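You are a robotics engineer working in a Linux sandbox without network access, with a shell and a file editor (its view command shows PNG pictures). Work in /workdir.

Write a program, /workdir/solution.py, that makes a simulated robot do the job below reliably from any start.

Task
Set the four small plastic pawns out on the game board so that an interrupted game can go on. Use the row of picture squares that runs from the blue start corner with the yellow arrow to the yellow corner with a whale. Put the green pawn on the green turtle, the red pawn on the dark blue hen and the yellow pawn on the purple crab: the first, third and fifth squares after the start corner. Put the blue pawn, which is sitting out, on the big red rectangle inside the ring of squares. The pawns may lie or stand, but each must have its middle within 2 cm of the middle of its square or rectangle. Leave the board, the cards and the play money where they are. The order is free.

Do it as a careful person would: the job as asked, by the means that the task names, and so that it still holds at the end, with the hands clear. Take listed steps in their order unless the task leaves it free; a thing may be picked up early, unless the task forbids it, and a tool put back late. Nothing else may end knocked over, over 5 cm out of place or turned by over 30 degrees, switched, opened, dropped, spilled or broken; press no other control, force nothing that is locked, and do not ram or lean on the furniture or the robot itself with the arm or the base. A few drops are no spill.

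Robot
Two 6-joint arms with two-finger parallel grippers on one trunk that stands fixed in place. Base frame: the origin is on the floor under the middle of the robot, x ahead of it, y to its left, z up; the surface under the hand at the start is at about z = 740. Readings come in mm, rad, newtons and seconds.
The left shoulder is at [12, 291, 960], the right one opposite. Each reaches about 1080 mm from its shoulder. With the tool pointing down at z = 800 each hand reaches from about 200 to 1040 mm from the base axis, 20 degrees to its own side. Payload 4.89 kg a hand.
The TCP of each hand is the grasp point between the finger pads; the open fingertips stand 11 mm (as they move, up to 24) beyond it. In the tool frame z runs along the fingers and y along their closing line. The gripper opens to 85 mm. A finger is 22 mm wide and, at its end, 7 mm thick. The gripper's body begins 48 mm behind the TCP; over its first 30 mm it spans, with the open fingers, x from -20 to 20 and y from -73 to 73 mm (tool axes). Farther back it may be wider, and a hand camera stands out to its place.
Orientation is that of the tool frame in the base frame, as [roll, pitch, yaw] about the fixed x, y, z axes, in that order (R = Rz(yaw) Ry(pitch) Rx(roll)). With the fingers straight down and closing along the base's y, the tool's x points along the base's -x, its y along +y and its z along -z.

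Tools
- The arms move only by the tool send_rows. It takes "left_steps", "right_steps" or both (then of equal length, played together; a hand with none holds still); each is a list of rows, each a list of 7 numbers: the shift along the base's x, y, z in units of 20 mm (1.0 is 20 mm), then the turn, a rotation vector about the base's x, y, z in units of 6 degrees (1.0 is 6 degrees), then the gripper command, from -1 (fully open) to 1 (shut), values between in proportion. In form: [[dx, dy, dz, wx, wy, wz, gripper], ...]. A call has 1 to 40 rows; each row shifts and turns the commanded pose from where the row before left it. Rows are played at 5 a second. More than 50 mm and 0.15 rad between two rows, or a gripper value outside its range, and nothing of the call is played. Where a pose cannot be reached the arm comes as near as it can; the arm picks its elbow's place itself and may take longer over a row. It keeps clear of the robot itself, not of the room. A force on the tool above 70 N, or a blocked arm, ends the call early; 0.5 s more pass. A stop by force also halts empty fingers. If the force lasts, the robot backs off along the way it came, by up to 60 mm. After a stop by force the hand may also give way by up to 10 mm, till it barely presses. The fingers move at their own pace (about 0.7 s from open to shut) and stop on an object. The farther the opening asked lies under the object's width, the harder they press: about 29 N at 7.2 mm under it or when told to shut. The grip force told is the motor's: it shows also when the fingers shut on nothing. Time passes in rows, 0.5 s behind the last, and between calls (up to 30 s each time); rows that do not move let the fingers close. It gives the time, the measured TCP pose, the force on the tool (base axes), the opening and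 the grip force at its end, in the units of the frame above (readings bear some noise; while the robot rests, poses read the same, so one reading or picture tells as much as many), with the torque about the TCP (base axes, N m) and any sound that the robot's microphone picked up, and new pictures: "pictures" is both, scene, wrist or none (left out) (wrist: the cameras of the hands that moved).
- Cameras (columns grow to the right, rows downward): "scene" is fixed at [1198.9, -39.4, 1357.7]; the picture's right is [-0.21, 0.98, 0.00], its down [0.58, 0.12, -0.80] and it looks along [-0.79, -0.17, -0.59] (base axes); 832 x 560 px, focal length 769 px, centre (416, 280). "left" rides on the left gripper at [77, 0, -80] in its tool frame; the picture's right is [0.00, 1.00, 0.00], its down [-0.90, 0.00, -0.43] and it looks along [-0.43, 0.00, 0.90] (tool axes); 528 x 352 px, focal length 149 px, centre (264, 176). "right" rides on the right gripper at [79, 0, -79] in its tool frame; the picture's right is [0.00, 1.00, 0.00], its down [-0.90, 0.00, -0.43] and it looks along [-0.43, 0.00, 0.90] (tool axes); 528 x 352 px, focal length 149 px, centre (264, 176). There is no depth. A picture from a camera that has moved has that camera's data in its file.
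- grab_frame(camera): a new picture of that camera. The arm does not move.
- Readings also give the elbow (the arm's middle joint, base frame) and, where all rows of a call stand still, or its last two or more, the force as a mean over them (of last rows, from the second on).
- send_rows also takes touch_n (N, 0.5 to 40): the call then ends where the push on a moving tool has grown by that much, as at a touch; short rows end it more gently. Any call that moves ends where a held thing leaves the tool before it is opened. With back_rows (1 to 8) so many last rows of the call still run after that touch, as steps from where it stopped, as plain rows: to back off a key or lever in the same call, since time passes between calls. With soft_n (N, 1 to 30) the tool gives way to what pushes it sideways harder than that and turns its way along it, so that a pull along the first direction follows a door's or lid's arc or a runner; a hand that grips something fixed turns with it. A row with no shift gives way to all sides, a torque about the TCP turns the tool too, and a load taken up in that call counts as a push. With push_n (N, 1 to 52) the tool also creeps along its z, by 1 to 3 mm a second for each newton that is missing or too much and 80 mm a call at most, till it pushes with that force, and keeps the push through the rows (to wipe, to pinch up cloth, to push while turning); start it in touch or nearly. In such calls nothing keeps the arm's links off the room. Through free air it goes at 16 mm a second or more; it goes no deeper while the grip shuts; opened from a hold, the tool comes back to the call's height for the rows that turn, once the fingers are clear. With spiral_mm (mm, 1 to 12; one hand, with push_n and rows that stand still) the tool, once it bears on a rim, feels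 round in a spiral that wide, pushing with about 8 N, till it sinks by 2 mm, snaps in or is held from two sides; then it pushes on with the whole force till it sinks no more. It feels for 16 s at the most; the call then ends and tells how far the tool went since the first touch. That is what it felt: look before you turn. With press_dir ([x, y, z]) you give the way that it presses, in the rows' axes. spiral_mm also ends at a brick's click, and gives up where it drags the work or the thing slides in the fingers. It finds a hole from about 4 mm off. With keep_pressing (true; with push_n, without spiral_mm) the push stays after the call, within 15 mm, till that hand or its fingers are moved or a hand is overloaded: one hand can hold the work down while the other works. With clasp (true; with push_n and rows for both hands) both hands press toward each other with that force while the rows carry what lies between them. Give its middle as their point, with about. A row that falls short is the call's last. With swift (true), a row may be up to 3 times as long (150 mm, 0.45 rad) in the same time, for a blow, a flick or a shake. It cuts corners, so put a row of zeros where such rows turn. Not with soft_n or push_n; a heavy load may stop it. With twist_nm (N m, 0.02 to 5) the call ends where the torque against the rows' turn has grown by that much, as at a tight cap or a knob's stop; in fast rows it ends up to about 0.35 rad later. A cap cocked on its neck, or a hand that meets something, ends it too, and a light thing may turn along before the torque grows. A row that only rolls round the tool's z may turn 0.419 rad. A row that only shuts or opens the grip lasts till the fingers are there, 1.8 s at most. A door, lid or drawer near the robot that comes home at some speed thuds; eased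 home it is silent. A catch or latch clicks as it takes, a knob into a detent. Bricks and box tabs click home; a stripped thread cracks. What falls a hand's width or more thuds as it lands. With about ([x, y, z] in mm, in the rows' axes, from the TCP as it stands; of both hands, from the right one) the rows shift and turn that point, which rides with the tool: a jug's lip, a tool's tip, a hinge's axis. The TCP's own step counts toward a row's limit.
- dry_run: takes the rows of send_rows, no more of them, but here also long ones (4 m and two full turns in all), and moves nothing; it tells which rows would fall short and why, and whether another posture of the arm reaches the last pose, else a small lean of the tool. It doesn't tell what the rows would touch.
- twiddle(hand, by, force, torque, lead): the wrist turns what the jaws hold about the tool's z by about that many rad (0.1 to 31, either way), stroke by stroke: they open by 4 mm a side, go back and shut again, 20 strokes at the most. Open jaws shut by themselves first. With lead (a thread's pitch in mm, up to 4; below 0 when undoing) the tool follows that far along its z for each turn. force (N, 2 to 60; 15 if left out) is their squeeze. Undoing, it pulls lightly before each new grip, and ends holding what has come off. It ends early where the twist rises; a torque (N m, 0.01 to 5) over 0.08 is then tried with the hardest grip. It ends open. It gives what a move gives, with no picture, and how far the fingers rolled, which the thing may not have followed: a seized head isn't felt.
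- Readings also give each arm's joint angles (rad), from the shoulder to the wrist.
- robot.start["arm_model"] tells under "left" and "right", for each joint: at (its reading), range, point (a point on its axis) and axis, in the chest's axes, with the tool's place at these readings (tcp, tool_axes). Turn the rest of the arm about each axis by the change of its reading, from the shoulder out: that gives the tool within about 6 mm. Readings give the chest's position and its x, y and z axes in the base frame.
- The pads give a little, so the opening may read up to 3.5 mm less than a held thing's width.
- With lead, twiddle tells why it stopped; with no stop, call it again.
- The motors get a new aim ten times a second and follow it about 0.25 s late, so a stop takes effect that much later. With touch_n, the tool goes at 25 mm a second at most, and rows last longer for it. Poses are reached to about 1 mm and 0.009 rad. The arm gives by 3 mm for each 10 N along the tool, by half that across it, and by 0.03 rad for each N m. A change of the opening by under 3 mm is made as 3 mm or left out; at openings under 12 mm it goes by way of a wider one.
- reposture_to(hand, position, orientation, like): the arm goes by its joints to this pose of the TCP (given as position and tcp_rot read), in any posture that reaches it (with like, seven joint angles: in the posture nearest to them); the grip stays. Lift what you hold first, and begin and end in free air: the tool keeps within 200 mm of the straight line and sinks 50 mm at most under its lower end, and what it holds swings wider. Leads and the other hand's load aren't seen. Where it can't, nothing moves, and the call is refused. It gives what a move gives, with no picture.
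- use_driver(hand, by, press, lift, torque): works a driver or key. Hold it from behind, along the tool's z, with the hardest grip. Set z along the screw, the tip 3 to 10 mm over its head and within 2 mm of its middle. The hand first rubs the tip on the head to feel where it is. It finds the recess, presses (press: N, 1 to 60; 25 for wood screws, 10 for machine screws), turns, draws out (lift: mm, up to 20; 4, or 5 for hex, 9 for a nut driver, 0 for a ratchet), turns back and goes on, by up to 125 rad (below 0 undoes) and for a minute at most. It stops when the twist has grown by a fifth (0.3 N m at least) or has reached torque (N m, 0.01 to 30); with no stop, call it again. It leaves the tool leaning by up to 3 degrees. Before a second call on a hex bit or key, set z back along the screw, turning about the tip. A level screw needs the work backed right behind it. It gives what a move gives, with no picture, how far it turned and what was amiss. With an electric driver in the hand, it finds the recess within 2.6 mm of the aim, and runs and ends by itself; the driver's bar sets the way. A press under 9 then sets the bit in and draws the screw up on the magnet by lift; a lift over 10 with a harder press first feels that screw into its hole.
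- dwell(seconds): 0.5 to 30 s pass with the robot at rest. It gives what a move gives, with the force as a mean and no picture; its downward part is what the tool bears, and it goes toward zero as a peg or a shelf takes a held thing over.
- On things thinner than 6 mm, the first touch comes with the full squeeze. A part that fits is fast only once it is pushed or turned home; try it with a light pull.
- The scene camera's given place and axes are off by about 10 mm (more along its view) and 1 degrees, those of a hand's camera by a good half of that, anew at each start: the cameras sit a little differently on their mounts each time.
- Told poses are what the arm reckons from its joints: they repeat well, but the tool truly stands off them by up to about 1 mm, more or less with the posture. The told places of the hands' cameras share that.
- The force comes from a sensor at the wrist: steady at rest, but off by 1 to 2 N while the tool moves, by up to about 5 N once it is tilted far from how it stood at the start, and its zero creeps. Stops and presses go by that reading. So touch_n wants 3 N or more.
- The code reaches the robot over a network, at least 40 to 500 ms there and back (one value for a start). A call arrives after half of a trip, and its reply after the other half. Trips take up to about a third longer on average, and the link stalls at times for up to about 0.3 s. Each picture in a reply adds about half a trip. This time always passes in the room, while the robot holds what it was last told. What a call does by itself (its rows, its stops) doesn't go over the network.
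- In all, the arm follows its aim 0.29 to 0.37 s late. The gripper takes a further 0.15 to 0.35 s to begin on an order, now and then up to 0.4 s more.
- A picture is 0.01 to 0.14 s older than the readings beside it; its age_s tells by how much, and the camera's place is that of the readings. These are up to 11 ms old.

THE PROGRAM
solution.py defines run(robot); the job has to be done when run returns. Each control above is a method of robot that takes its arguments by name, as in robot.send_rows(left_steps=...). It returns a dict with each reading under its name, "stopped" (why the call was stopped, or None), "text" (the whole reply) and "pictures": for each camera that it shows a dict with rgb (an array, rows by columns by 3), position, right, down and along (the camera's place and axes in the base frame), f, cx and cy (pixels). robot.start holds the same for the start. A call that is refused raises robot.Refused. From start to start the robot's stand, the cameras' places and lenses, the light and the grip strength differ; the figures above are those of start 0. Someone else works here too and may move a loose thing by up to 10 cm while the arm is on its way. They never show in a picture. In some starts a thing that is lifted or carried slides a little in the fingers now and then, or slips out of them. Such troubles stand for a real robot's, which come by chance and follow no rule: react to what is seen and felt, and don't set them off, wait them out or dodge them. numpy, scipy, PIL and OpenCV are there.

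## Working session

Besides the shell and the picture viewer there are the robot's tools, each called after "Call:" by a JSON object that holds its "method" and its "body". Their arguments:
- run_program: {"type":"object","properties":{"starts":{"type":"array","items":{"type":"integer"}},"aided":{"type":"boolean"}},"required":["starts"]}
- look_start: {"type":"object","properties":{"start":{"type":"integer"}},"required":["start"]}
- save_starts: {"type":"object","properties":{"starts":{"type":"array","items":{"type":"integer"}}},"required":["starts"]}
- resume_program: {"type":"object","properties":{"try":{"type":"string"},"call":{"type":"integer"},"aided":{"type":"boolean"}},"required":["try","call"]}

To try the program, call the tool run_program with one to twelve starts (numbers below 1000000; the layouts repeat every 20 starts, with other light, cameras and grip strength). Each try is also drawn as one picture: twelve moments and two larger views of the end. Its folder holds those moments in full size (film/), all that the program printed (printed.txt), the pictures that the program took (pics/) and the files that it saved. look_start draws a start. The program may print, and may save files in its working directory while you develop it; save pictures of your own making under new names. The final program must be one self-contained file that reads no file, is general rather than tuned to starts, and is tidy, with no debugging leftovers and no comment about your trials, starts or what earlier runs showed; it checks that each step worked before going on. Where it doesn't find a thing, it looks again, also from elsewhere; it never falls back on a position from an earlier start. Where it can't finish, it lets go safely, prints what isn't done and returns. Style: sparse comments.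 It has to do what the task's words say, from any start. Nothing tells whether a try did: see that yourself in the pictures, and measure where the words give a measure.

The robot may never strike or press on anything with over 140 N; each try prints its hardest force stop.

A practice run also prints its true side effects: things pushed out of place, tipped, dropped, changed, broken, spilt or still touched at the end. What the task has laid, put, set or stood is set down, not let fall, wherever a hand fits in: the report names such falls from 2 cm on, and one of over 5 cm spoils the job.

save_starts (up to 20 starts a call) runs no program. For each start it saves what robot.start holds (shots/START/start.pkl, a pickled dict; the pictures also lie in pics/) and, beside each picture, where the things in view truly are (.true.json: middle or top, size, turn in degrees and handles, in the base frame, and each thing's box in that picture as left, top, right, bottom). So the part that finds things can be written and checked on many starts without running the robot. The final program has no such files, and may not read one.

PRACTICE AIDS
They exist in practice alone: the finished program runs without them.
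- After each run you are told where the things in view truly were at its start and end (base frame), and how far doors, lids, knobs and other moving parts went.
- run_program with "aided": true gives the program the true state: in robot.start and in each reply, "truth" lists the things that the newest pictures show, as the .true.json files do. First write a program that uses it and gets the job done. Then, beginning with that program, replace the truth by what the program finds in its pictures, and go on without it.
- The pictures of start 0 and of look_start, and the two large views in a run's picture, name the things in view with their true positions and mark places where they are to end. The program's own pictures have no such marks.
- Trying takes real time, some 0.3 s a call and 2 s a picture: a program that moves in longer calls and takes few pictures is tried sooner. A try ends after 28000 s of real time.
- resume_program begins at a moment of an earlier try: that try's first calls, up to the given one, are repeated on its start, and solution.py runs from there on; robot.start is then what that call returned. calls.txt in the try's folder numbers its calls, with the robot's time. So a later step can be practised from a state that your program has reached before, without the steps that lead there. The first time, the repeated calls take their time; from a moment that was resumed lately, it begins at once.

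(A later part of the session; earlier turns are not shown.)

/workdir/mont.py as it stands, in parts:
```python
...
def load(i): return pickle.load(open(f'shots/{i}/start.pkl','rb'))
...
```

Call:
{"method": "run_program", "body": {"starts": [1,2,3,4], "aided": true}}

```text
start 1: the program ran to its end; ended at 167 s after 68 calls; force stops 0; side effects: none; picture: runs/003_start1/film.png
truly, at the start (base frame, mm): green pawn middle [755.0, -422.0, 745.0], turned -90.0 degrees; turtle square top [545.0, -176.0, 741.0], turned -90.0 degrees; red pawn middle [630.0, -307.0, 745.0], turned -90.0 degrees; dark blue hen square top [545.0, -96.0, 741.0], turned -90.0 degrees; yellow pawn middle [805.0, -322.0, 745.0], turned -90.0 degrees; purple crab square top [545.0, -11.0, 741.0], turned -90.0 degrees; blue pawn middle [685.0, -362.0, 745.0], turned -90.0 degrees; red card field top [659.0, -124.0, 741.0], turned -90.0 degrees; game board middle [671.0, -51.0, 741.0], its own corners [[511.0, 150.0, 740.0], [511.0, -251.0, 743.0], [830.0, -251.0, 746.0], [830.0, 150.0, 749.0]], 100% lying open; game bank's top pink play note middle [443.0, -450.0, 742.0], its own corners [[406.0, -464.0, 744.0], [477.0, -472.0, 743.0], [481.0, -436.0, 743.0], [409.0, -428.0, 743.0]], 100% lying open; pink play note middle [444.0, -446.0, 742.0], its own corners [[409.0, -465.0, 743.0], [481.0, -463.0, 743.0], [479.0, -427.0, 743.0], [407.0, -429.0, 742.0]], 100% lying open; pink play note middle [442.0, -452.0, 741.0], its own corners [[403.0, -462.0, 742.0], [473.0, -477.0, 741.0], [481.0, -442.0, 742.0], [411.0, -427.0, 741.0]], 100% lying open; pink play note middle [436.0, -448.0, 740.0], its own corners [[399.0, -465.0, 742.0], [471.0, -467.0, 740.0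], [473.0, -431.0, 741.0], [401.0, -429.0, 741.0]], 100% lying open; green play note middle [440.0, -500.0, 742.0], its own corners [[401.0, -510.0, 743.0], [471.0, -525.0, 742.0], [479.0, -490.0, 744.0], [409.0, -475.0, 742.0]], 100% lying open; green play note middle [436.0, -498.0, 741.0], its own corners [[401.0, -517.0, 741.0], [473.0, -515.0, 741.0], [471.0, -479.0, 741.0], [399.0, -481.0, 742.0]], 100% lying open; green play note middle [438.0, -510.0, 743.0], its own corners [[398.0, -516.0, 744.0], [466.0, -539.0, 742.0], [478.0, -505.0, 746.0], [410.0, -482.0, 745.0]], 100% lying open
truly, at the end (base frame, mm): green pawn middle [546.0, -174.0, 746.0], turned -89.0 degrees; turtle square top [545.0, -176.0, 741.0], turned -90.0 degrees; red pawn middle [545.0, -98.0, 746.0], turned -66.0 degrees; dark blue hen square top [545.0, -96.0, 741.0], turned -90.0 degrees; yellow pawn middle [545.0, -11.0, 746.0], turned -94.0 degrees; purple crab square top [545.0, -11.0, 741.0], turned -90.0 degrees; blue pawn middle [660.0, -124.0, 746.0], turned -84.0 degrees; red card field top [659.0, -124.0, 741.0], turned -90.0 degrees; rule leaflet middle [582.0, -513.0, 740.0], its own corners [[639.0, -559.0, 740.0], [640.0, -548.0, 741.0], [522.0, -543.0, 741.0], [521.0, -554.0, 741.0]], 56% lying open; yellow house token middle [489.0, -546.0, 746.0], turned -116.0 degrees; red house token middle [493.0, -547.0, 744.0], turned -38.0 degrees; purple house token middle [506.0, -550.0, 740.0], turned -43.0 degrees; green house token middle [485.0, -537.0, 740.0], turned -135.0 degrees; red house token middle [502.0, -555.0, 741.0], turned -110.0 degrees; yellow house token middle [483.0, -541.0, 741.0], turned -146.0 degrees; game bank's top pink play note middle [443.0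, -450.0, 742.0], its own corners [[406.0, -464.0, 744.0], [477.0, -472.0, 743.0], [481.0, -436.0, 743.0], [409.0, -428.0, 743.0]], 100% lying open
.2, -162.3, 766.5] F [-0.3, 0.2, 0.1] gap 31.9 0.1 t 50.9 
  shut [733.2, -162.3, 766.6] 13.2 [-0.2, 0.1, 0.1]
  lift [732.7, -163.3, 782.7] F [-0.2, 0.0, 0.3] gap 13.2 37.0 t 53.7 
  held [732.0, -157.0, 762.0] -77.0 96
  over [546.2, -180.4, 781.8] F [0.1, -0.1, -0.2] gap 13.2 36.6 t 56.2 
  set [546.0, -180.5, 767.2] F [-0.2, -0.2, 0.5] gap 13.2 36.5 t 59.9 
  end [546.0, -174.0, 746.0] -94.0 96
  ERR side [1. 2. 5.]
yellow pawn end to [545. -11. 741.]
  at [805.0, -322.0, 745.0] -90.0 96
  touch [805.2, -321.6, 764.0] F [-0.5, 0.2, 0.5] gap 43.7 0.1 t 74.3 
  shut [805.2, -321.6, 764.0] 26.9 [-0.6, 0.0, 0.4]
  lift [805.2, -322.5, 780.1] F [-0.3, 0.3, 0.0] gap 26.9 36.5 t 77.3 
  held [805.0, -322.0, 762.0] -93.0 98
  over [544.9, -11.1, 779.9] F [-0.3, -0.6, 0.1] gap 26.9 37.1 t 81.7 
  set [544.9, -11.0, 766.0] F [-0.2, -0.1, 0.3] gap 26.9 36.7 t 85.2 
  end [545.0, -10.0, 746.0] -94.0 98
  ERR end [0. 1. 5.]
red pawn side to [ 644.49697542 -152.54761243  741.        ]
  at [630.0, -307.0, 745.0] -90.0 96
  touch [629.8, -311.8, 765.3] F [-0.2, -0.4, -0.1] gap 32.3 0.0 t 98.8 
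  shut [630.0, -311.8, 765.3] 13.2 [-0.6, 0.1, -0.4]
  lift [629.7, -312.0, 780.5] F [-0.5, 0.2, 0.1] gap 13.2 37.4 t 101.8 
  held [630.0, -307.0, 761.0] -86.0 97
  over [644.2, -157.1, 782.1] F [-0.8, -0.1, 0.3] gap 13.2 36.9 t 104.1 
  set [644.5, -157.4, 766.3] F [-0.4, 0.2, 0.6] gap 13.2 36.7 t 107.8 
  end [645.0, -152.0, 746.0] -86.0 96
  ERR side [0.5 0.5 5. ]
red pawn side to [545. -96. 741.]
  at [645.0, -152.0, 746.0] -86.0 96
  touch [645.7, -156.5, 766.4] F [-0.3, 0.3, 0.2] gap 31.5 0.0 t 122.5 
  shut [645.7, -156.4, 766.4] 13.2 [-0.4, 0.2, 0.1]
  lift [645.1, -157.3, 781.9] F [-0.6, 0.7, -0.4] gap 13.2 36.8 t 125.4 
  held [645.0, -153.0, 762.0] -78.0 96
  over [544.5, -100.3, 782.9] F [0.2, -0.4, 0.1] gap 13.2 36.6 t 127.3 
  set [545.6, -101.8, 766.6] F [-0.1, 0.5, 0.6] gap 13.2 37.0 t 131.1 
  end [545.0, -98.0, 746.0] -66.0 95
  ERR side [ 0. -2.  5.]
blue pawn side to [ 659. -124.  741.]
  at [685.0, -362.0, 745.0] -90.0 96
  touch [685.2, -367.2, 765.4] F [-0.4, 0.1, -0.2] gap 31.9 0.0 t 146.4 
  shut [685.2, -367.3, 765.5] 13.2 [-0.3, 0.4, -0.1]
  lift [685.2, -367.4, 781.7] F [-0.4, 0.4, 0.1] gap 13.2 36.6 t 149.4 
  held [685.0, -362.0, 762.0] -87.0 96
  over [658.5, -128.9, 781.4] F [-0.2, -0.2, -0.2] gap 13.2 36.5 t 152.4 
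  set [659.5, -128.9, 766.4] F [0.1, -0.2, 0.6] gap 13.2 36.9 t 155.9 
  end [660.0, -124.0, 746.0] -84.0 96
  ERR side [1. 0. 5.]

start 2: the program ran to its end; ended at 162 s after 68 calls; force stops 0; side effects: none; picture: runs/003_start2/film.png
truly, at the start (base frame, mm): green pawn middle [755.0, -372.0, 745.0], turned -90.0 degrees; turtle square top [545.0, -126.0, 741.0], turned -90.0 degrees; red pawn middle [630.0, -257.0, 745.0], turned -90.0 degrees; dark blue hen square top [545.0, -46.0, 741.0], turned -90.0 degrees; yellow pawn middle [805.0, -272.0, 745.0], turned -90.0 degrees; purple crab square top [545.0, 39.0, 741.0], turned -90.0 degrees; blue pawn middle [685.0, -312.0, 745.0], turned -90.0 degrees; red card field top [659.0, -74.0, 741.0], turned -90.0 degrees; yellow-backed silver whale card middle [453.0, 53.0, 746.0], its own corners [[417.0, 77.0, 746.0], [420.0, 27.0, 746.0], [490.0, 30.0, 746.0], [487.0, 80.0, 746.0]], 100% lying open; rule leaflet middle [582.0, -463.0, 740.0], its own corners [[639.0, -509.0, 740.0], [640.0, -498.0, 741.0], [522.0, -493.0, 741.0], [521.0, -504.0, 741.0]], 56% lying open; yellow-backed red crane card middle [452.0, 52.0, 745.0], its own corners [[417.0, 76.0, 745.0], [418.0, 26.0, 745.0], [488.0, 29.0, 745.0], [487.0, 79.0, 745.0]], 100% lying open; yellow-backed golden moth card middle [450.0, 54.0, 744.0], its own corners [[414.0, 77.0, 744.0], [417.0, 27.0, 744.0], [487.0, 30.0, 744.0], [484.0, 80.0, 744.0]], 100% lying open; yellow-backed speckled hen card middle [451.0, 51.0, 744.0], its own corners [[416.0, 75.0, 744.0], [417.0, 25.0, 744.0], [487.0, 26.0, 744.0], [486.0, 76.0, 744.0]], 100% lying open; yellow-backed starfish card middle [456.0, 48.0, 742.0], its own corners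 [[422.0, 74.0, 742.0], [421.0, 24.0, 742.0], [491.0, 21.0, 742.0], [492.0, 71.0, 742.0]], 100% lying open; yellow-backed dark blue hen card middle [455.0, 47.0, 741.0], its own corners [[422.0, 74.0, 741.0], [419.0, 24.0, 741.0], [489.0, 19.0, 741.0], [492.0, 69.0, 741.0]], 100% lying open; yellow-backed sand crab card middle [448.0, 52.0, 742.0], its own corners [[411.0, 75.0, 742.0], [414.0, 25.0, 742.0], [484.0, 28.0, 742.0], [481.0, 78.0, 742.0]], 100% lying open
truly, at the end (base frame, mm): green pawn middle [544.0, -124.0, 746.0], turned -91.0 degrees; turtle square top [546.0, -126.0, 741.0], turned -90.0 degrees; red pawn middle [547.0, -45.0, 746.0], turned -89.0 degrees; dark blue hen square top [545.0, -45.0, 741.0], turned -90.0 degrees; yellow pawn middle [546.0, 40.0, 746.0], turned -87.0 degrees; purple crab square top [545.0, 39.0, 741.0], turned -90.0 degrees; blue pawn middle [661.0, -74.0, 746.0], turned -86.0 degrees; red card field top [660.0, -74.0, 741.0], turned -90.0 degrees; rule leaflet middle [582.0, -463.0, 740.0], its own corners [[639.0, -509.0, 740.0], [640.0, -498.0, 741.0], [522.0, -493.0, 741.0], [521.0, -504.0, 741.0]], 56% lying open; yellow house token middle [489.0, -496.0, 746.0], turned -116.0 degrees; red house token middle [493.0, -497.0, 744.0], turned -38.0 degrees; purple house token middle [506.0, -500.0, 740.0], turned -43.0 degrees; green house token middle [485.0, -487.0, 740.0], turned -135.0 degrees; red house token middle [502.0, -505.0, 741.0], turned -110.0 degrees; yellow house token middle [483.0, -491.0, 741.0], turned -146.0 degrees; game bank's top pink play note middle [443.0, -400.0, 742.0], its own corners [[406.0, -414.0, 744.0], [477.0, -422.0, 743.0], [481.0, -386.0, 743.0], [409.0, -378.0, 743.0]],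 100% lying open
 -101.0 96
  touch [693.9, -130.8, 765.9] F [0.0, 0.2, -0.3] gap 32.0 0.1 t 48.4 
  shut [694.7, -129.7, 766.1] 13.1 [-0.5, 0.5, 0.4]
  lift [693.0, -130.4, 781.3] F [-0.1, -0.1, -0.3] gap 13.1 25.1 t 51.4 
  held [693.0, -125.0, 762.0] -93.0 97
  over [544.3, -131.1, 782.6] F [0.4, -0.1, 0.0] gap 13.1 24.2 t 53.4 
  set [544.4, -130.7, 766.5] F [0.1, 0.0, 0.4] gap 13.1 25.0 t 57.1 
  end [544.0, -125.0, 746.0] -100.0 96
  ERR side [-1.  1.  5.]
red pawn side to [546. -46. 741.]
  at [630.0, -257.0, 745.0] -90.0 96
  touch [630.1, -262.1, 765.0] F [-0.5, 0.2, 0.4] gap 31.7 0.0 t 70.6 
  shut [630.2, -262.1, 765.0] 13.1 [0.3, 0.3, 0.3]
  lift [630.1, -262.1, 780.8] F [0.4, -0.9, -0.2] gap 13.1 24.8 t 73.2 
  held [630.0, -257.0, 761.0] -62.0 97
  over [546.1, -50.6, 780.9] F [-0.3, -0.5, 0.3] gap 13.1 24.4 t 76.2 
  set [546.6, -50.8, 766.1] F [-0.2, 0.6, 0.1] gap 13.1 24.3 t 79.7 
  end [546.0, -46.0, 746.0] -67.0 95
  ERR side [0. 0. 5.]
yellow pawn side to [670.89811556 -10.23924205 741.        ]
  at [805.0, -272.0, 745.0] -90.0 96
  touch [805.1, -276.9, 764.8] F [0.8, -0.1, 0.1] gap 32.0 0.0 t 95.1 
  shut [805.1, -276.9, 764.9] 13.1 [0.4, -0.3, 0.2]
  lift [805.0, -277.0, 780.3] F [0.3, 0.4, -0.1] gap 13.1 25.3 t 97.7 
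  held [805.0, -272.0, 761.0] -63.0 97
  over [670.6, -15.0, 782.1] F [0.1, -0.4, -0.1] gap 13.1 24.4 t 100.9 
  set [670.3, -15.0, 765.8] F [-0.4, -0.1, 0.1] gap 13.1 24.4 t 104.5 
  end [671.0, -10.0, 748.0] -88.0 94
  ERR side [0.1 0.2 7. ]
yellow pawn side to [545.  39. 741.]
  at [671.0, -10.0, 748.0] -88.0 94
  touch [671.1, -14.5, 765.9] F [-0.5, -0.3, 0.2] gap 32.0 0.0 t 118.2 
  shut [671.1, -14.4, 766.1] 13.1 [0.2, 0.0, -0.1]
  lift [670.4, -15.5, 781.8] F [0.5, 0.3, -0.6] gap 13.1 25.0 t 121.1 
  held [671.0, -11.0, 763.0] -87.0 94
  over [545.5, 34.0, 782.3] F [0.0, -0.1, -0.3] gap 13.1 24.9 t 123.2 
  set [545.9, 34.8, 766.0] F [-0.5, 0.4, 0.2] gap 13.1 24.4 t 127.0 
  end [546.0, 40.0, 746.0] -87.0 98
  ERR side [1. 1. 5.]
blue pawn side to [660. -74. 741.]
  at [685.0, -312.0, 745.0] -90.0 96
  touch [685.0, -316.9, 765.2] F [-0.4, -0.3, -0.1] gap 32.0 0.1 t 142.2 
  shut [685.0, -316.9, 765.2] 13.1 [-0.3, 0.1, 0.0]
  lift [684.8, -316.8, 780.6] F [0.0, 0.0, -0.1] gap 13.1 24.9 t 145.0 
  held [685.0, -312.0, 761.0] -90.0 97
  over [659.1, -78.4, 781.4] F [0.0, 0.1, 0.2] gap 13.1 24.4 t 147.8 
  set [660.2, -78.8, 766.1] F [0.0, -0.3, 0.3] gap 13.1 25.4 t 151.6 
  end [661.0, -74.0, 746.0] -86.0 96
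  ERR side [1. 0. 5.]

start 3: the program ran to its end; ended at 144 s after 64 calls; force stops 0; side effects: none; picture: runs/003_start3/film.png
truly, at the start (base frame, mm): green pawn middle [705.0, -372.0, 745.0], turned -90.0 degrees; turtle square top [495.0, -126.0, 741.0], turned -90.0 degrees; red pawn middle [580.0, -257.0, 745.0], turned -90.0 degrees; dark blue hen square top [495.0, -46.0, 741.0], turned -90.0 degrees; yellow pawn middle [755.0, -272.0, 745.0], turned -90.0 degrees; purple crab square top [495.0, 39.0, 741.0], turned -90.0 degrees; blue pawn middle [635.0, -312.0, 745.0], turned -90.0 degrees; red card field top [609.0, -74.0, 741.0], turned -90.0 degrees; game board middle [621.0, -1.0, 741.0], its own corners [[461.0, 200.0, 740.0], [461.0, -201.0, 743.0], [780.0, -201.0, 746.0], [780.0, 200.0, 749.0]], 100% lying open; crumpled napkin middle [663.0, -493.0, 755.0]; crumb middle [820.0, -67.0, 741.0], turned -90.0 degrees; rule leaflet middle [532.0, -463.0, 740.0], its own corners [[589.0, -509.0, 740.0], [590.0, -498.0, 741.0], [472.0, -493.0, 741.0], [471.0, -504.0, 741.0]], 56% lying open; purple house token middle [456.0, -500.0, 740.0], turned -43.0 degrees; yellow house token middle [439.0, -496.0, 746.0], turned -116.0 degrees; red house token middle [443.0, -497.0, 744.0], turned -38.0 degrees; red house token middle [452.0, -505.0, 741.0], turned -110.0 degrees
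truly, at the end (base frame, mm): green pawn middle [655.0, -401.0, 745.0], turned -101.0 degrees; turtle square top [496.0, -127.0, 741.0], turned -90.0 degrees; red pawn middle [495.0, -44.0, 746.0], turned -93.0 degrees; dark blue hen square top [495.0, -47.0, 741.0], turned -90.0 degrees; yellow pawn middle [494.0, 38.0, 746.0], turned -94.0 degrees; purple crab square top [495.0, 38.0, 741.0], turned -90.0 degrees; blue pawn middle [609.0, -73.0, 746.0], turned -80.0 degrees; red card field top [610.0, -75.0, 741.0], turned -90.0 degrees; rule leaflet middle [532.0, -463.0, 740.0], its own corners [[589.0, -509.0, 740.0], [590.0, -498.0, 741.0], [472.0, -493.0, 741.0], [471.0, -504.0, 741.0]], 56% lying open; yellow house token middle [439.0, -496.0, 746.0], turned -116.0 degrees; red house token middle [443.0, -497.0, 744.0], turned -38.0 degrees; purple house token middle [456.0, -500.0, 740.0], turned -43.0 degrees; green house token middle [435.0, -487.0, 740.0], turned -135.0 degrees; red house token middle [452.0, -505.0, 741.0], turned -110.0 degrees; yellow house token middle [433.0, -491.0, 741.0], turned -146.0 degrees; game bank's top pink play note middle [393.0, -400.0, 742.0], its own corners [[356.0, -414.0, 744.0], [427.0, -422.0, 743.0], [431.0, -386.0, 743.0], [359.0, -378.0, 743.0]], 100% lying open
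, -23.7, 766.2] F [0.4, -0.1, 0.3] gap 26.7 40.6 t 33.7 
  end [634.0, -23.0, 747.0] -113.0 94
  ERR end [1.  0.5 6. ]
red pawn end to [495. -46. 741.]
  at [634.0, -23.0, 747.0] -113.0 94
  touch [634.7, -22.5, 764.9] F [0.3, 0.1, 0.1] gap 44.4 0.0 t 44.5 
  shut [634.8, -22.5, 765.0] 27.3 [-0.2, 0.0, 0.3]
  lift [633.4, -23.6, 781.5] F [0.0, -0.3, -0.3] gap 27.3 41.6 t 48.1 
  held [633.0, -23.0, 762.0] -104.0 96
  over [494.7, -45.6, 780.6] F [0.4, 0.3, 0.4] gap 27.3 41.1 t 50.1 
  set [494.9, -45.3, 766.1] F [-0.2, -0.2, -0.1] gap 27.3 41.6 t 53.7 
  end [495.0, -44.0, 746.0] -134.0 95
  ERR end [0. 2. 5.]
yellow pawn end to [495.  39. 741.]
  at [755.0, -272.0, 745.0] -90.0 96
  touch [755.3, -271.4, 763.9] F [0.2, 0.2, -0.4] gap 44.4 0.0 t 65.3 
  shut [755.3, -271.4, 763.9] 26.7 [0.1, 0.0, -0.3]
  lift [754.9, -272.5, 780.3] F [0.5, -0.5, -0.5] gap 26.7 40.5 t 68.8 
  held [755.0, -272.0, 763.0] -90.0 99
  over [494.5, 38.6, 780.4] F [-0.1, -0.1, 0.0] gap 26.7 40.4 t 73.0 
  set [495.0, 38.9, 765.9] F [0.1, -0.2, 0.0] gap 26.7 40.8 t 76.6 
  end [495.0, 39.0, 746.0] -94.0 98
  ERR end [0. 0. 5.]
blue pawn side to [620.08034825 -56.37051433 741.        ]
  at [635.0, -312.0, 745.0] -90.0 96
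  touch [635.2, -317.3, 765.2] F [0.2, 0.6, 0.1] gap 32.5 0.1 t 90.0 
  shut [635.2, -317.2, 765.3] 13.3 [0.3, 0.5, 0.6]
  lift [634.4, -315.8, 780.9] F [0.5, 0.2, -0.2] gap 13.3 41.1 t 93.2 
  held [635.0, -311.0, 761.0] -88.0 96
  over [619.9, -62.1, 780.8] F [0.1, -0.3, -0.2] gap 13.3 40.6 t 96.2 
  set [620.1, -61.3, 766.3] F [0.2, -0.1, 0.2] gap 13.3 40.9 t 99.8 
  end [620.0, -56.0, 747.0] -66.0 96
  ERR side [-0.1  0.4  6. ]
blue pawn end to [609. -74. 741.]
  at [620.0, -56.0, 747.0] -66.0 96
  touch [619.9, -56.7, 765.1] F [0.0, 0.0, 0.1] gap 43.5 0.0 t 112.3 
  shut [619.9, -56.7, 765.3] 26.7 [0.1, 0.2, 0.1]
  lift [620.2, -55.9, 781.4] F [0.0, 0.0, -0.1] gap 26.7 40.6 t 115.9 
  held [620.0, -55.0, 762.0] -70.0 96
  over [608.9, -74.1, 781.5] F [0.2, 0.4, 0.3] gap 26.7 41.0 t 117.0 
  set [609.1, -74.2, 766.0] F [0.3, -0.1, 0.5] gap 26.7 40.8 t 120.8 
  end [609.0, -73.0, 746.0] -80.0 96
  ERR end [0. 1. 5.]
green pawn end to [ 496. -127.  741.]
  at [705.0, -372.0, 745.0] -90.0 96
  touch [704.9, -372.3, 763.7] F [-0.2, -0.5, 0.0] gap 44.4 0.2 t 133.0 
  shut [704.9, -372.4, 763.8] 0.0 [0.1, 0.0, 0.0]
  lift [705.0, -371.5, 780.2] F [-0.4, -0.6, -0.2] gap 0.0 23.7 t 136.1 
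  held [655.0, -401.0, 745.0] -101.0 97
  lost [655.0, -401.0, 745.0] -101.0 97

start 4: the program ran to its end; ended at 170 s after 68 calls; force stops 0; side effects: none; picture: runs/003_start4/film.png
truly, at the start (base frame, mm): green pawn middle [755.0, -422.0, 745.0], turned -90.0 degrees; turtle square top [545.0, -176.0, 741.0], turned -90.0 degrees; red pawn middle [630.0, -307.0, 745.0], turned -90.0 degrees; dark blue hen square top [545.0, -96.0, 741.0], turned -90.0 degrees; yellow pawn middle [805.0, -322.0, 745.0], turned -90.0 degrees; purple crab square top [545.0, -11.0, 741.0], turned -90.0 degrees; blue pawn middle [685.0, -362.0, 745.0], turned -90.0 degrees; red card field top [659.0, -124.0, 741.0], turned -90.0 degrees; game board middle [671.0, -51.0, 741.0], its own corners [[511.0, 150.0, 740.0], [511.0, -251.0, 743.0], [830.0, -251.0, 746.0], [830.0, 150.0, 749.0]], 100% lying open; game bank's top pink play note middle [443.0, -450.0, 742.0], its own corners [[406.0, -464.0, 744.0], [477.0, -472.0, 743.0], [481.0, -436.0, 743.0], [409.0, -428.0, 743.0]], 100% lying open; pink play note middle [444.0, -446.0, 742.0], its own corners [[409.0, -465.0, 743.0], [481.0, -463.0, 743.0], [479.0, -427.0, 743.0], [407.0, -429.0, 742.0]], 100% lying open; pink play note middle [442.0, -452.0, 741.0], its own corners [[403.0, -462.0, 742.0], [473.0, -477.0, 741.0], [481.0, -442.0, 742.0], [411.0, -427.0, 741.0]], 100% lying open; pink play note middle [436.0, -448.0, 740.0], its own corners [[399.0, -465.0, 742.0], [471.0, -467.0, 740.0], [473.0, -431.0, 741.0], [401.0, -429.0, 741.0]], 100% lying open; green play note middle [440.0, -500.0, 742.0], its own corners [[401.0, -510.0, 743.0], [471.0, -525.0, 742.0], [479.0, -490.0, 744.0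], [409.0, -475.0, 742.0]], 100% lying open; green play note middle [436.0, -498.0, 741.0], its own corners [[401.0, -517.0, 741.0], [473.0, -515.0, 741.0], [471.0, -479.0, 741.0], [399.0, -481.0, 742.0]], 100% lying open; green play note middle [438.0, -510.0, 743.0], its own corners [[398.0, -516.0, 744.0], [466.0, -539.0, 742.0], [478.0, -505.0, 746.0], [410.0, -482.0, 745.0]], 100% lying open
truly, at the end (base frame, mm): green pawn middle [546.0, -176.0, 746.0], turned -80.0 degrees; turtle square top [546.0, -175.0, 741.0], turned -90.0 degrees; red pawn middle [545.0, -95.0, 746.0], turned -94.0 degrees; dark blue hen square top [545.0, -95.0, 741.0], turned -90.0 degrees; yellow pawn middle [546.0, -10.0, 746.0], turned -93.0 degrees; purple crab square top [545.0, -10.0, 741.0], turned -90.0 degrees; blue pawn middle [659.0, -120.0, 746.0], turned -100.0 degrees; red card field top [659.0, -123.0, 741.0], turned -90.0 degrees; rule leaflet middle [582.0, -513.0, 740.0], its own corners [[639.0, -559.0, 740.0], [640.0, -548.0, 741.0], [522.0, -543.0, 741.0], [521.0, -554.0, 741.0]], 56% lying open; yellow house token middle [489.0, -546.0, 746.0], turned -116.0 degrees; purple house token middle [506.0, -550.0, 740.0], turned -43.0 degrees; green house token middle [485.0, -537.0, 740.0], turned -135.0 degrees; red house token middle [502.0, -555.0, 741.0], turned -110.0 degrees; yellow house token middle [483.0, -541.0, 741.0], turned -146.0 degrees; game bank's top pink play note middle [443.0, -450.0, 742.0], its own corners [[406.0, -464.0, 744.0], [477.0, -472.0, 743.0], [481.0, -436.0, 743.0], [409.0, -428.0, 743.0]], 100% lying open; pink play note middle [444.0, -446.0, 742.0], its own corners [[409.0, -465.0, 743.0], [481.0, -463.0, 743.0], [479.0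, -427.0, 743.0], [407.0, -429.0, 742.0]], 100% lying open
-92.0, 746.0] -111.0 95
  touch [701.5, -96.8, 766.1] F [0.4, 0.6, 0.4] gap 32.0 0.2 t 53.1 
  shut [701.6, -96.7, 766.2] 13.3 [0.5, 0.5, 0.4]
  lift [701.8, -96.8, 782.3] F [0.1, 0.8, 0.2] gap 13.3 26.7 t 56.5 
  held [702.0, -90.0, 762.0] -105.0 95
  over [656.4, -127.8, 782.1] F [0.4, 0.8, 0.1] gap 13.3 26.5 t 58.0 
  set [657.2, -127.0, 766.7] F [0.0, 0.0, 1.0] gap 13.3 26.9 t 61.7 
  end [659.0, -121.0, 746.0] -101.0 96
  ERR side [0. 2. 5.]
yellow pawn side to [544. -11. 741.]
  at [805.0, -322.0, 745.0] -90.0 96
  touch [805.0, -327.3, 765.2] F [-0.3, 0.7, 0.5] gap 31.6 0.1 t 77.1 
  shut [805.0, -327.2, 765.2] 13.3 [-0.4, 0.5, 0.5]
  lift [805.2, -327.3, 781.0] F [0.3, -0.1, -0.1] gap 13.3 27.1 t 80.1 
  held [805.0, -322.0, 761.0] -90.0 97
  over [543.2, -16.0, 781.5] F [0.3, -0.4, 1.1] gap 13.3 26.8 t 84.5 
  set [544.4, -16.1, 766.3] F [0.4, 0.3, 0.7] gap 13.3 26.3 t 88.2 
  end [545.0, -11.0, 746.0] -92.0 98
  ERR side [1. 0. 5.]
green pawn side to [571.47783406 -87.20057396 741.        ]
  at [755.0, -422.0, 745.0] -90.0 96
  touch [755.1, -426.7, 765.2] F [0.3, -0.1, 1.1] gap 32.0 0.1 t 105.1 
  shut [755.2, -426.7, 765.2] 13.3 [0.2, -0.1, 1.1]
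  lift [754.5, -427.5, 780.7] F [0.5, -0.1, 0.0] gap 13.3 26.4 t 108.2 
  held [755.0, -423.0, 761.0] -84.0 97
  over [572.4, -90.7, 781.1] F [0.0, -0.3, 0.6] gap 13.3 27.0 t 112.4 
  set [571.8, -92.0, 766.2] F [-0.5, 0.1, 0.9] gap 13.3 26.2 t 116.1 
  end [572.0, -87.0, 746.0] -86.0 95
  ERR side [0.5 0.2 5. ]
green pawn end to [ 545. -176.  741.]
  at [572.0, -87.0, 746.0] -86.0 95
  touch [571.6, -86.8, 764.9] F [0.3, -0.3, 0.1] gap 43.9 0.0 t 130.0 
  shut [571.6, -86.8, 765.0] 26.9 [0.5, -0.2, 0.2]
  lift [572.6, -87.4, 781.0] F [-0.3, 0.3, 0.7] gap 26.9 26.5 t 133.1 
  held [573.0, -87.0, 762.0] -88.0 96
  over [544.4, -176.1, 781.4] F [0.0, -0.1, 0.6] gap 26.9 27.1 t 134.9 
  set [545.4, -176.1, 765.8] F [-0.6, 0.1, 0.5] gap 26.9 27.4 t 138.8 
  end [546.0, -176.0, 746.0] -80.0 96
  ERR end [1. 0. 5.]
red pawn end to [545. -95. 741.]
  at [630.0, -307.0, 745.0] -90.0 96
  touch [630.4, -306.7, 763.4] F [0.2, 0.7, 0.5] gap 44.5 0.1 t 150.8 
  shut [630.5, -306.7, 763.5] 26.9 [0.2, 0.8, 0.5]
  lift [629.2, -307.2, 779.9] F [0.1, 0.0, 0.4] gap 26.9 26.8 t 153.8 
  held [628.0, -307.0, 762.0] -90.0 98
  over [545.2, -94.7, 779.8] F [-0.1, -0.6, 1.0] gap 26.9 26.9 t 156.8 
  set [545.8, -94.8, 765.9] F [-0.2, 0.7, 0.6] gap 26.9 27.0 t 160.5 
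  end [545.0, -95.0, 746.0] -94.0 95
  ERR end [0. 0. 5.]
```

```bash
cd /workdir; cat > lib0.py <<'E'
import pickle,cv2,numpy as np
def proj(p,P):
    d=np.asarray(P,float)-p['position']; z=d@p['along']
    return np.stack([p['cx']+p['f']*(d@p['right'])/z,p['cy']+p['f']*(d@p['down'])/z],-1)
def rect(p,c,hx,hy,res,z=741):
    X,Y=np.meshgrid(c[0]+np.arange(-hx,hx,res),c[1]+np.arange(-hy,hy,res),indexing='ij')
    uv=proj(p,np.stack([X,Y,X*0+z],-1)).astype('f4')-.5
    return cv2.remap(p['rgb'],uv[...,0],uv[...,1],cv2.INTER_CUBIC)
E
python - <<'E'
from lib0 import *
log=pickle.load(open('runs/003_start3/log.pkl','rb'))
for tag,s in log:
    if 'green' in tag: print(tag,s['t'],[t['centre'] for t in s['truth'] if t['name']=='green pawn'])
print(open('runs/003_start3/calls.txt').read()[-900:])
s=pickle.load(open('shots/7/start.pkl','rb'))
s=log[1][1]
im=rect(s['pictures']['scene'],(620,0),180,220,.4)
cv2.imwrite('v/a.png',im[...,::-1])
E
```

```text
near green 127.6 [[705.0, -372.0, 745.0]]
above green 129.5 [[655.0, -401.0, 745.0]]
lost green 137.8 [[655.0, -401.0, 745.0]]
1 48.1 s send_rows
22 50.1 s send_rows
23 53.7 s send_rows
24 55.1 s send_rows
25 56.5 s send_rows
26 57.8 s send_rows
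27 60.5 s send_rows
28 61.8 s send_rows
29 65.3 s send_rows
30 67.4 s send_rows
31 68.8 s send_rows
32 73.0 s send_rows
33 76.6 s send_rows
34 77.8 s send_rows
35 79.1 s send_rows
36 80.3 s send_rows
37 83.2 s send_rows
38 86.5 s send_rows
39 90.0 s send_rows
40 91.8 s send_rows
41 93.2 s send_rows
42 96.2 s send_rows
43 99.8 s send_rows
44 101.2 s send_rows
45 102.6 s send_rows
46 105.8 s send_rows
47 107.5 s send_rows
48 109.0 s send_rows
49 112.3 s send_rows
50 114.5 s send_rows
51 115.9 s send_rows
52 117.0 s send_rows
53 120.8 s send_rows
54 122.1 s send_rows
55 123.5 s send_rows
56 125.1 s send_rows
57 127.6 s send_rows
58 129.5 s send_rows
59 133.0 s send_rows
60 134.7 s send_rows
61 136.1 s send_rows
62 137.8 s send_rows
63 140.7 s send_rows
64 143.5 s send_rows
```

View /workdir/v/a.png

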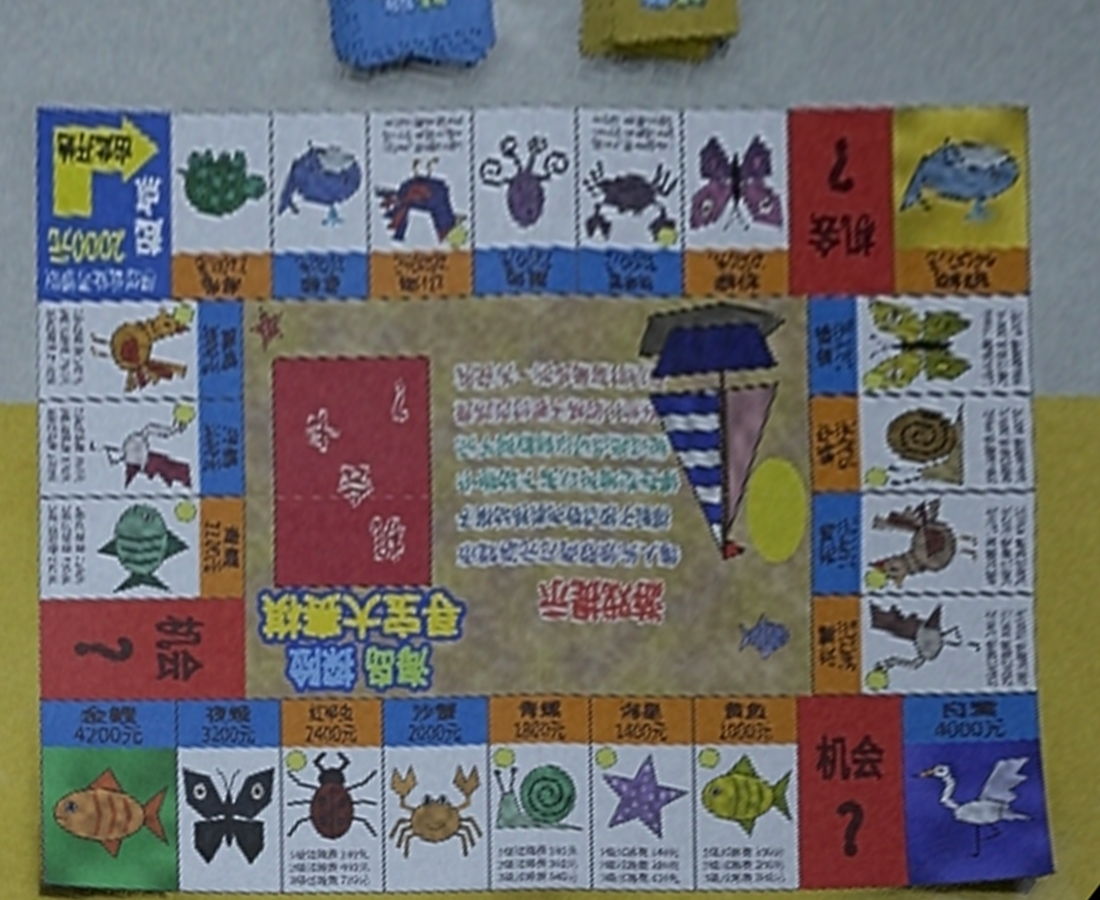

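```bash
cd /workdir; python - <<'E'
from lib0 import *
rows=[]
for i in (1,2,3,4):
    log=pickle.load(open(f'runs/003_start{i}/log.pkl','rb'))
    for col in ('yellow','green'):
        row=[]
        for tag,s in log:
            T={t['name']:t for t in s['truth']}
            if col+' pawn' not in T: continue
            c=T[col+' pawn']['centre']
            cams=['scene'] if tag=='park' else ['right'] if tag in('near '+col,'above '+col) else ['right','scene'] if tag=='check '+col else []
            for cam in cams:
                im=rect(s['pictures'][cam],c,30,30,.4,c[2]+1); cv2.putText(im,tag[:5]+cam[0],(2,12),0,.4,(255,255,255),1); row.append(im)
        row=(row+[row[0]*0]*9)[:9]
        rows.append(np.hstack(row))
cv2.imwrite('v/a.png',cv2.convertScaleAbs(np.vstack(rows)[...,::-1],alpha=1.3))
E
```

```text
(no output)
```

View /workdir/v/a.png

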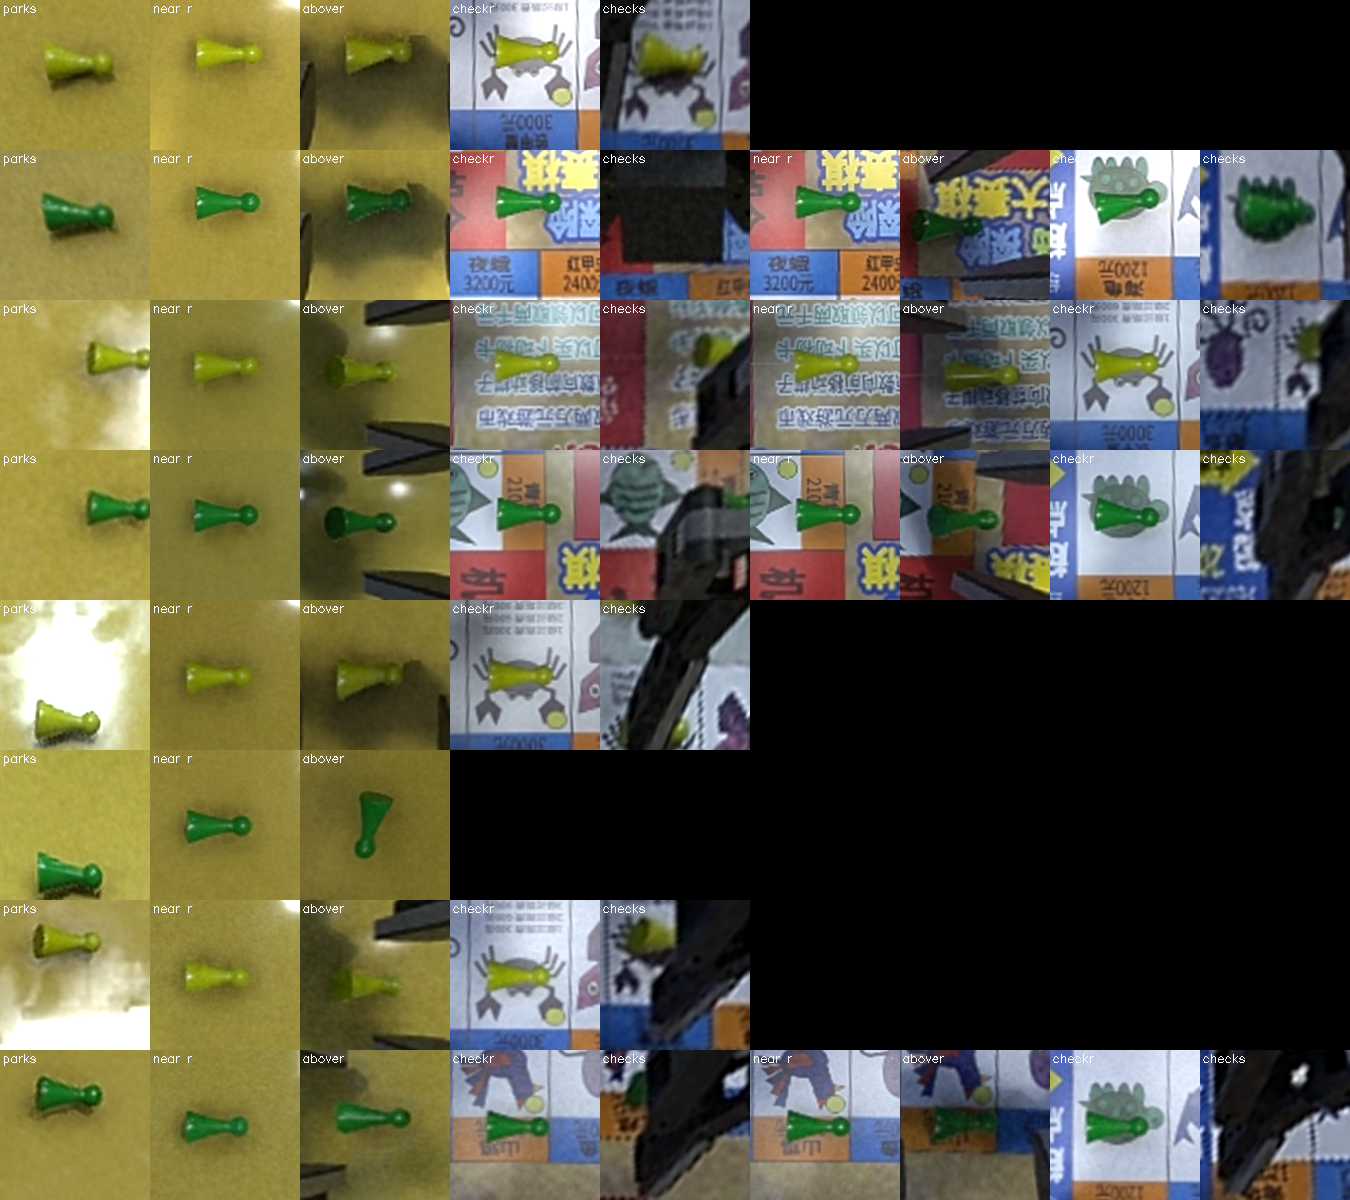

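```bash
cd /workdir; cp solution.py collect1.py; cat > vis.py <<'E'
import cv2
import numpy as np
from scipy.optimize import least_squares
from scipy.spatial.transform import Rotation

# Board frame (mm): origin in the middle, b along the row from the start corner to the whale,
# a across it toward the opposite row.
BOARD_HALF = np.array([160.0, 200.0])
INKS = {"w": (170, 172, 185), "b": (55, 100, 175), "o": (170, 105, 45), "r": (160, 50, 55),
        "n": (60, 80, 160), "y": (165, 155, 50), "g": (80, 125, 70), "v": (70, 65, 160),
        "t": (140, 128, 110)}
# Per side of the ring: the axis it runs along, the borders of its squares, and across it the
# extent and inks of the pictures and of the name bands.
RING = [
    (1, (-200, -146, -105, -66, -24, 18, 61, 104, 146, 200),
     ((-160, -101, "nwwwwwwry"), (-101, -82, "nobobboro"))),
    (1, (-200, -146, -104, -63, -21, 20, 61, 103, 146, 200),
     ((99, 160, "gwwwwwwrv"), (80, 99, "bbobooorb"))),
    (0, (-82, -41, -1, 40, 80), ((-200, -135, "wwwr"), (-135, -117, "bbor"))),
    (0, (-82, -41, -1, 40, 80), ((131, 200, "wwww"), (112, 131, "bobo"))),
]
RED_FIELD = ((-59, 35), (-106, -42))


def turn(angle):
    c, s = np.cos(angle), np.sin(angle)
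    return np.array([[c, -s], [s, c]])


def at_height(xy, z):
    xy = np.asarray(xy, float)
    return np.concatenate([xy, np.full(xy.shape[:-1] + (1,), float(z))], -1)


def place(pose, points):
    """Base xy of points given in a frame with this (x, y, angle)."""
    return np.asarray(points, float) @ turn(pose[2]).T + pose[:2]


def grid(half, step):
    a, b = (np.arange(-h + step / 2, h, step) for h in np.broadcast_to(half, 2))
    return np.stack(np.meshgrid(a, b, indexing="ij"), -1)


class View:
    """A picture, with its camera's pose corrected by a mount error (shift, rotation vector)."""

    def __init__(self, picture, mount):
        axes = np.column_stack([picture[k] for k in ("right", "down", "along")])
        self.rgb = picture["rgb"]
        self.origin = picture["position"] + axes @ mount[:3]
        self.axes = axes @ Rotation.from_rotvec(mount[3:]).as_matrix()
        self.f = picture["f"]
        self.centre = np.array([picture["cx"], picture["cy"]]) - 0.5

    def pixels(self, points):
        local = (points - self.origin) @ self.axes
        return self.centre + self.f * local[..., :2] / np.maximum(local[..., 2:], 1.0)

    def on_plane(self, pixels, z):
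        rays = at_height((pixels - self.centre) / self.f, 1) @ self.axes.T
        return (self.origin + rays * (z - self.origin[2]) / rays[..., 2:])[..., :2]

    def sample(self, image, xy, z):
        uv = self.pixels(at_height(xy, z)).astype(np.float32)
        return cv2.remap(image, uv, None, cv2.INTER_LINEAR)


def tints(rgb):
    """Red-green and yellow-blue contrast, little changed by brightness."""
    rgb = rgb.astype(np.float32)
    r, g, b = np.moveaxis(rgb / (rgb.sum(-1, keepdims=True) + 30), -1, 0)
    return np.stack([r - g, (r + g) / 2 - b], -1)


def board_model():
    """Tints of the board's coloured fields, at 1 mm."""
    ab = grid(BOARD_HALF, 1)
    image = np.full(ab.shape[:2] + (3,), INKS["t"], np.uint8)

    def within(axis, low, high):
        return (ab[..., axis] > low) & (ab[..., axis] < high)

    for axis, borders, strips in RING:
        for low, high, inks in strips:
            for begin, end, ink in zip(borders, borders[1:], inks):
                image[within(axis, begin, end) & within(1 - axis, low, high)] = INKS[ink]
    image[within(0, *RED_FIELD[0]) & within(1, *RED_FIELD[1])] = INKS["r"]
    return cv2.GaussianBlur(tints(image), (0, 0), 1.0)


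BOARD = board_model()


def rough_board(view, z):
    """Best match of the board anywhere in reach: (score, pose)."""
    step = 5
    model = cv2.resize(BOARD, None, fx=1 / step, fy=1 / step, interpolation=cv2.INTER_AREA)
    image = cv2.GaussianBlur(tints(view.rgb), (0, 0), 1.0)
    cells = grid(650, step)
    best = (-1.0, None)
    for angle in np.radians(np.arange(-180, 180, 4)):
        xy = place(np.array([620.0, 0.0, angle]), cells)
        scores = cv2.matchTemplate(view.sample(image, xy, z), model, cv2.TM_CCOEFF_NORMED)
        _, score, _, (j, i) = cv2.minMaxLoc(scores)
        if score > best[0]:
            middle = (xy[i, j] + xy[i + model.shape[0] - 1, j + model.shape[1] - 1]) / 2
            best = (score, np.append(middle, angle))
    return best


def peak_offset(left, middle, right):
    return 0.5 * (left - right) / min(left - 2 * middle + right, -1e-6)


def board_marks(view, pose, z, slack):
    """Points of the board and their pixels, sought within slack mm of where pose puts them."""
    size = 56
    seen = view.sample(tints(view.rgb), place(pose, grid(BOARD_HALF + slack, 1)), z)
    points, found = [], []
    for i in range(0, BOARD.shape[0] - size + 1, 24):
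        for j in range(0, BOARD.shape[1] - size + 1, 24):
            patch = BOARD[i:i + size, j:j + size]
            if min(np.abs(np.diff(patch, axis=k)).sum() for k in (0, 1)) < 10:
                continue
            area = seen[i:i + size + 2 * slack, j:j + size + 2 * slack]
            scores = cv2.matchTemplate(area, patch, cv2.TM_CCOEFF_NORMED)
            _, score, _, (v, u) = cv2.minMaxLoc(scores)
            if score < 0.75 or not (0 < u < 2 * slack and 0 < v < 2 * slack):
                continue
            shift = (u + peak_offset(*scores[u - 1:u + 2, v]), v + peak_offset(*scores[u, v - 1:v + 2]))
            points.append(np.array([i, j]) + size / 2 - BOARD_HALF)
            found.append(points[-1] + shift - slack)
    points, found = np.reshape(points, (-1, 2)), np.reshape(found, (-1, 2))
    return points, view.pixels(at_height(place(pose, found), z))


def calibrate(shots, pose, z):
    """Fits the board's pose and height and each camera's mount error to (camera, picture, marks)."""
    cameras = sorted({camera for camera, _, _ in shots})
    spreads = np.concatenate([[12] * 3 + [0.02] * 3 if c == "scene" else [6] * 3 + [0.012] * 3
                              for c in cameras])

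    def mounts(x):
        return dict(zip(cameras, (x[4:] * spreads).reshape(-1, 6)))

    def misfit(x):
        mount = mounts(x)
        parts = [(View(picture, mount[camera]).on_plane(pixels, x[3]) - place(x[:3], points)).ravel()
                 for camera, picture, (points, pixels) in shots]
        return np.concatenate(parts + [x[4:]])

    start = np.concatenate([pose, [z], np.zeros(len(spreads))])
    fit = least_squares(misfit, start, loss="soft_l1", f_scale=0.7, x_scale="jac")
    return fit.x[:3], fit.x[3], mounts(fit.x), np.median(np.abs(fit.fun))
E
cat > t_cal.py <<'E'
from vis import *
import pickle,time,sys,glob
def cal(log,idx=(1,2,3),verbose=False):
    Z=np.zeros(6); z=741.
    pics=[('scene',log[1][1]['pictures']['scene'])]
    sv=[s for t,s in log if t=='survey']
    pics+=[('right',sv[i]['pictures']['right']) for i in idx]
    sc,pose=rough_board(View(pics[1][1],Z),z)
    m={'scene':Z,'right':Z}
    for slack in (30,8):
        shots=[(c,p,board_marks(View(p,m[c]),pose,z,slack)) for c,p in pics]
        pose,z,m,err=calibrate(shots,pose,z)
        if verbose: print(round(sc,2),[len(s[2][0]) for s in shots],pose.round(3),round(z,1),round(err,2),m['right'].round(3))
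    return pose,z,m
if __name__=='__main__':
  acc=[]
  for f in sorted(glob.glob('runs/003*/log.pkl')):
    log=pickle.load(open(f,'rb')); t=time.time()
    pose,z,m=cal(log,verbose=True)
    T={t['name']:t for t in log[1][1]['truth']}
    print(f,round(time.time()-t,1),T.get('game board',{}).get('centre'),T['red card field']['top'])
    for t,s in log:
        if t=='survey' and s['right_position'][1]>-200: 
            v=View(s['pictures']['right'],m['right']); im=v.sample(v.rgb,place(pose,grid(BOARD_HALF+10,.4)),z).astype('f4'); acc.append(im/np.median(im[100:-100,100:-100])*110)
  im=np.clip(np.median(acc,0),0,255).astype('u1')
  e=cv2.resize(np.abs(np.gradient(BOARD,axis=0)).sum(-1)+np.abs(np.gradient(BOARD,axis=1)).sum(-1),None,fx=2.5,fy=2.5,interpolation=cv2.INTER_CUBIC)
  e=np.pad(e,25); mx=(e>.03)&((e>=cv2.dilate(e,np.ones((1,5))))&(np.abs(np.gradient(np.gradient(e,axis=1),axis=1))>.002)|(e>=cv2.dilate(e,np.ones((5,1))))&(np.abs(np.gradient(np.gradient(e,axis=0),axis=0))>.002))
  np.save('v/ortho.npy',im); im[mx]=(0,255,0)
  cv2.imwrite('v/a.png',im[...,::-1])
E
python t_cal.py
```

```text
0.81 [76, 77, 65, 63] [ 6.70318e+02 -5.09960e+01  7.00000e-03] 739.5 0.43 [-2.336e+00  7.329e+00  5.347e+00 -1.000e-03  1.000e-03 -2.000e-03]
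0.81 [75, 77, 64, 61] [ 6.70324e+02 -5.10310e+01  5.00000e-03] 739.3 0.43 [-2.266e+00  7.219e+00  5.498e+00 -1.000e-03  1.000e-03 -0.000e+00]
runs/003_start1/log.pkl 1.8 None [659.0, -124.0, 741.0]
0.82 [75, 77, 67, 63] [ 6.70517e+02 -2.64000e-01  0.00000e+00] 742.0 0.46 [ 1.840e-01  3.413e+00  2.190e-01 -5.000e-03 -9.000e-03  1.000e-03]
0.82 [75, 77, 66, 62] [ 6.7051e+02 -3.2700e-01 -1.0000e-03] 741.9 0.42 [ 3.970e-01  3.313e+00  2.530e-01 -5.000e-03 -1.000e-02  2.000e-03]
runs/003_start2/log.pkl 1.6 None [659.0, -74.0, 741.0]
0.84 [76, 78, 69, 63] [ 6.21074e+02 -1.39800e+00  3.00000e-03] 741.4 0.42 [ 1.21  -1.065  0.476 -0.008 -0.004 -0.   ]
0.84 [75, 77, 68, 62] [ 6.21066e+02 -1.45500e+00  2.00000e-03] 741.5 0.41 [ 1.352e+00 -1.145e+00  3.450e-01 -9.000e-03 -5.000e-03  1.000e-03]
runs/003_start3/log.pkl 1.7 None [609.0, -74.0, 741.0]
0.81 [76, 77, 71, 65] [ 6.70933e+02 -5.08290e+01 -5.00000e-03] 738.6 0.42 [ 2.477  0.191 -0.462  0.004  0.003 -0.004]
0.81 [75, 76, 70, 65] [ 6.70968e+02 -5.08490e+01 -6.00000e-03] 738.7 0.39 [ 2.332  0.352 -0.539  0.005  0.003 -0.003]
runs/003_start4/log.pkl 1.7 None [659.0, -124.0, 741.0]
```

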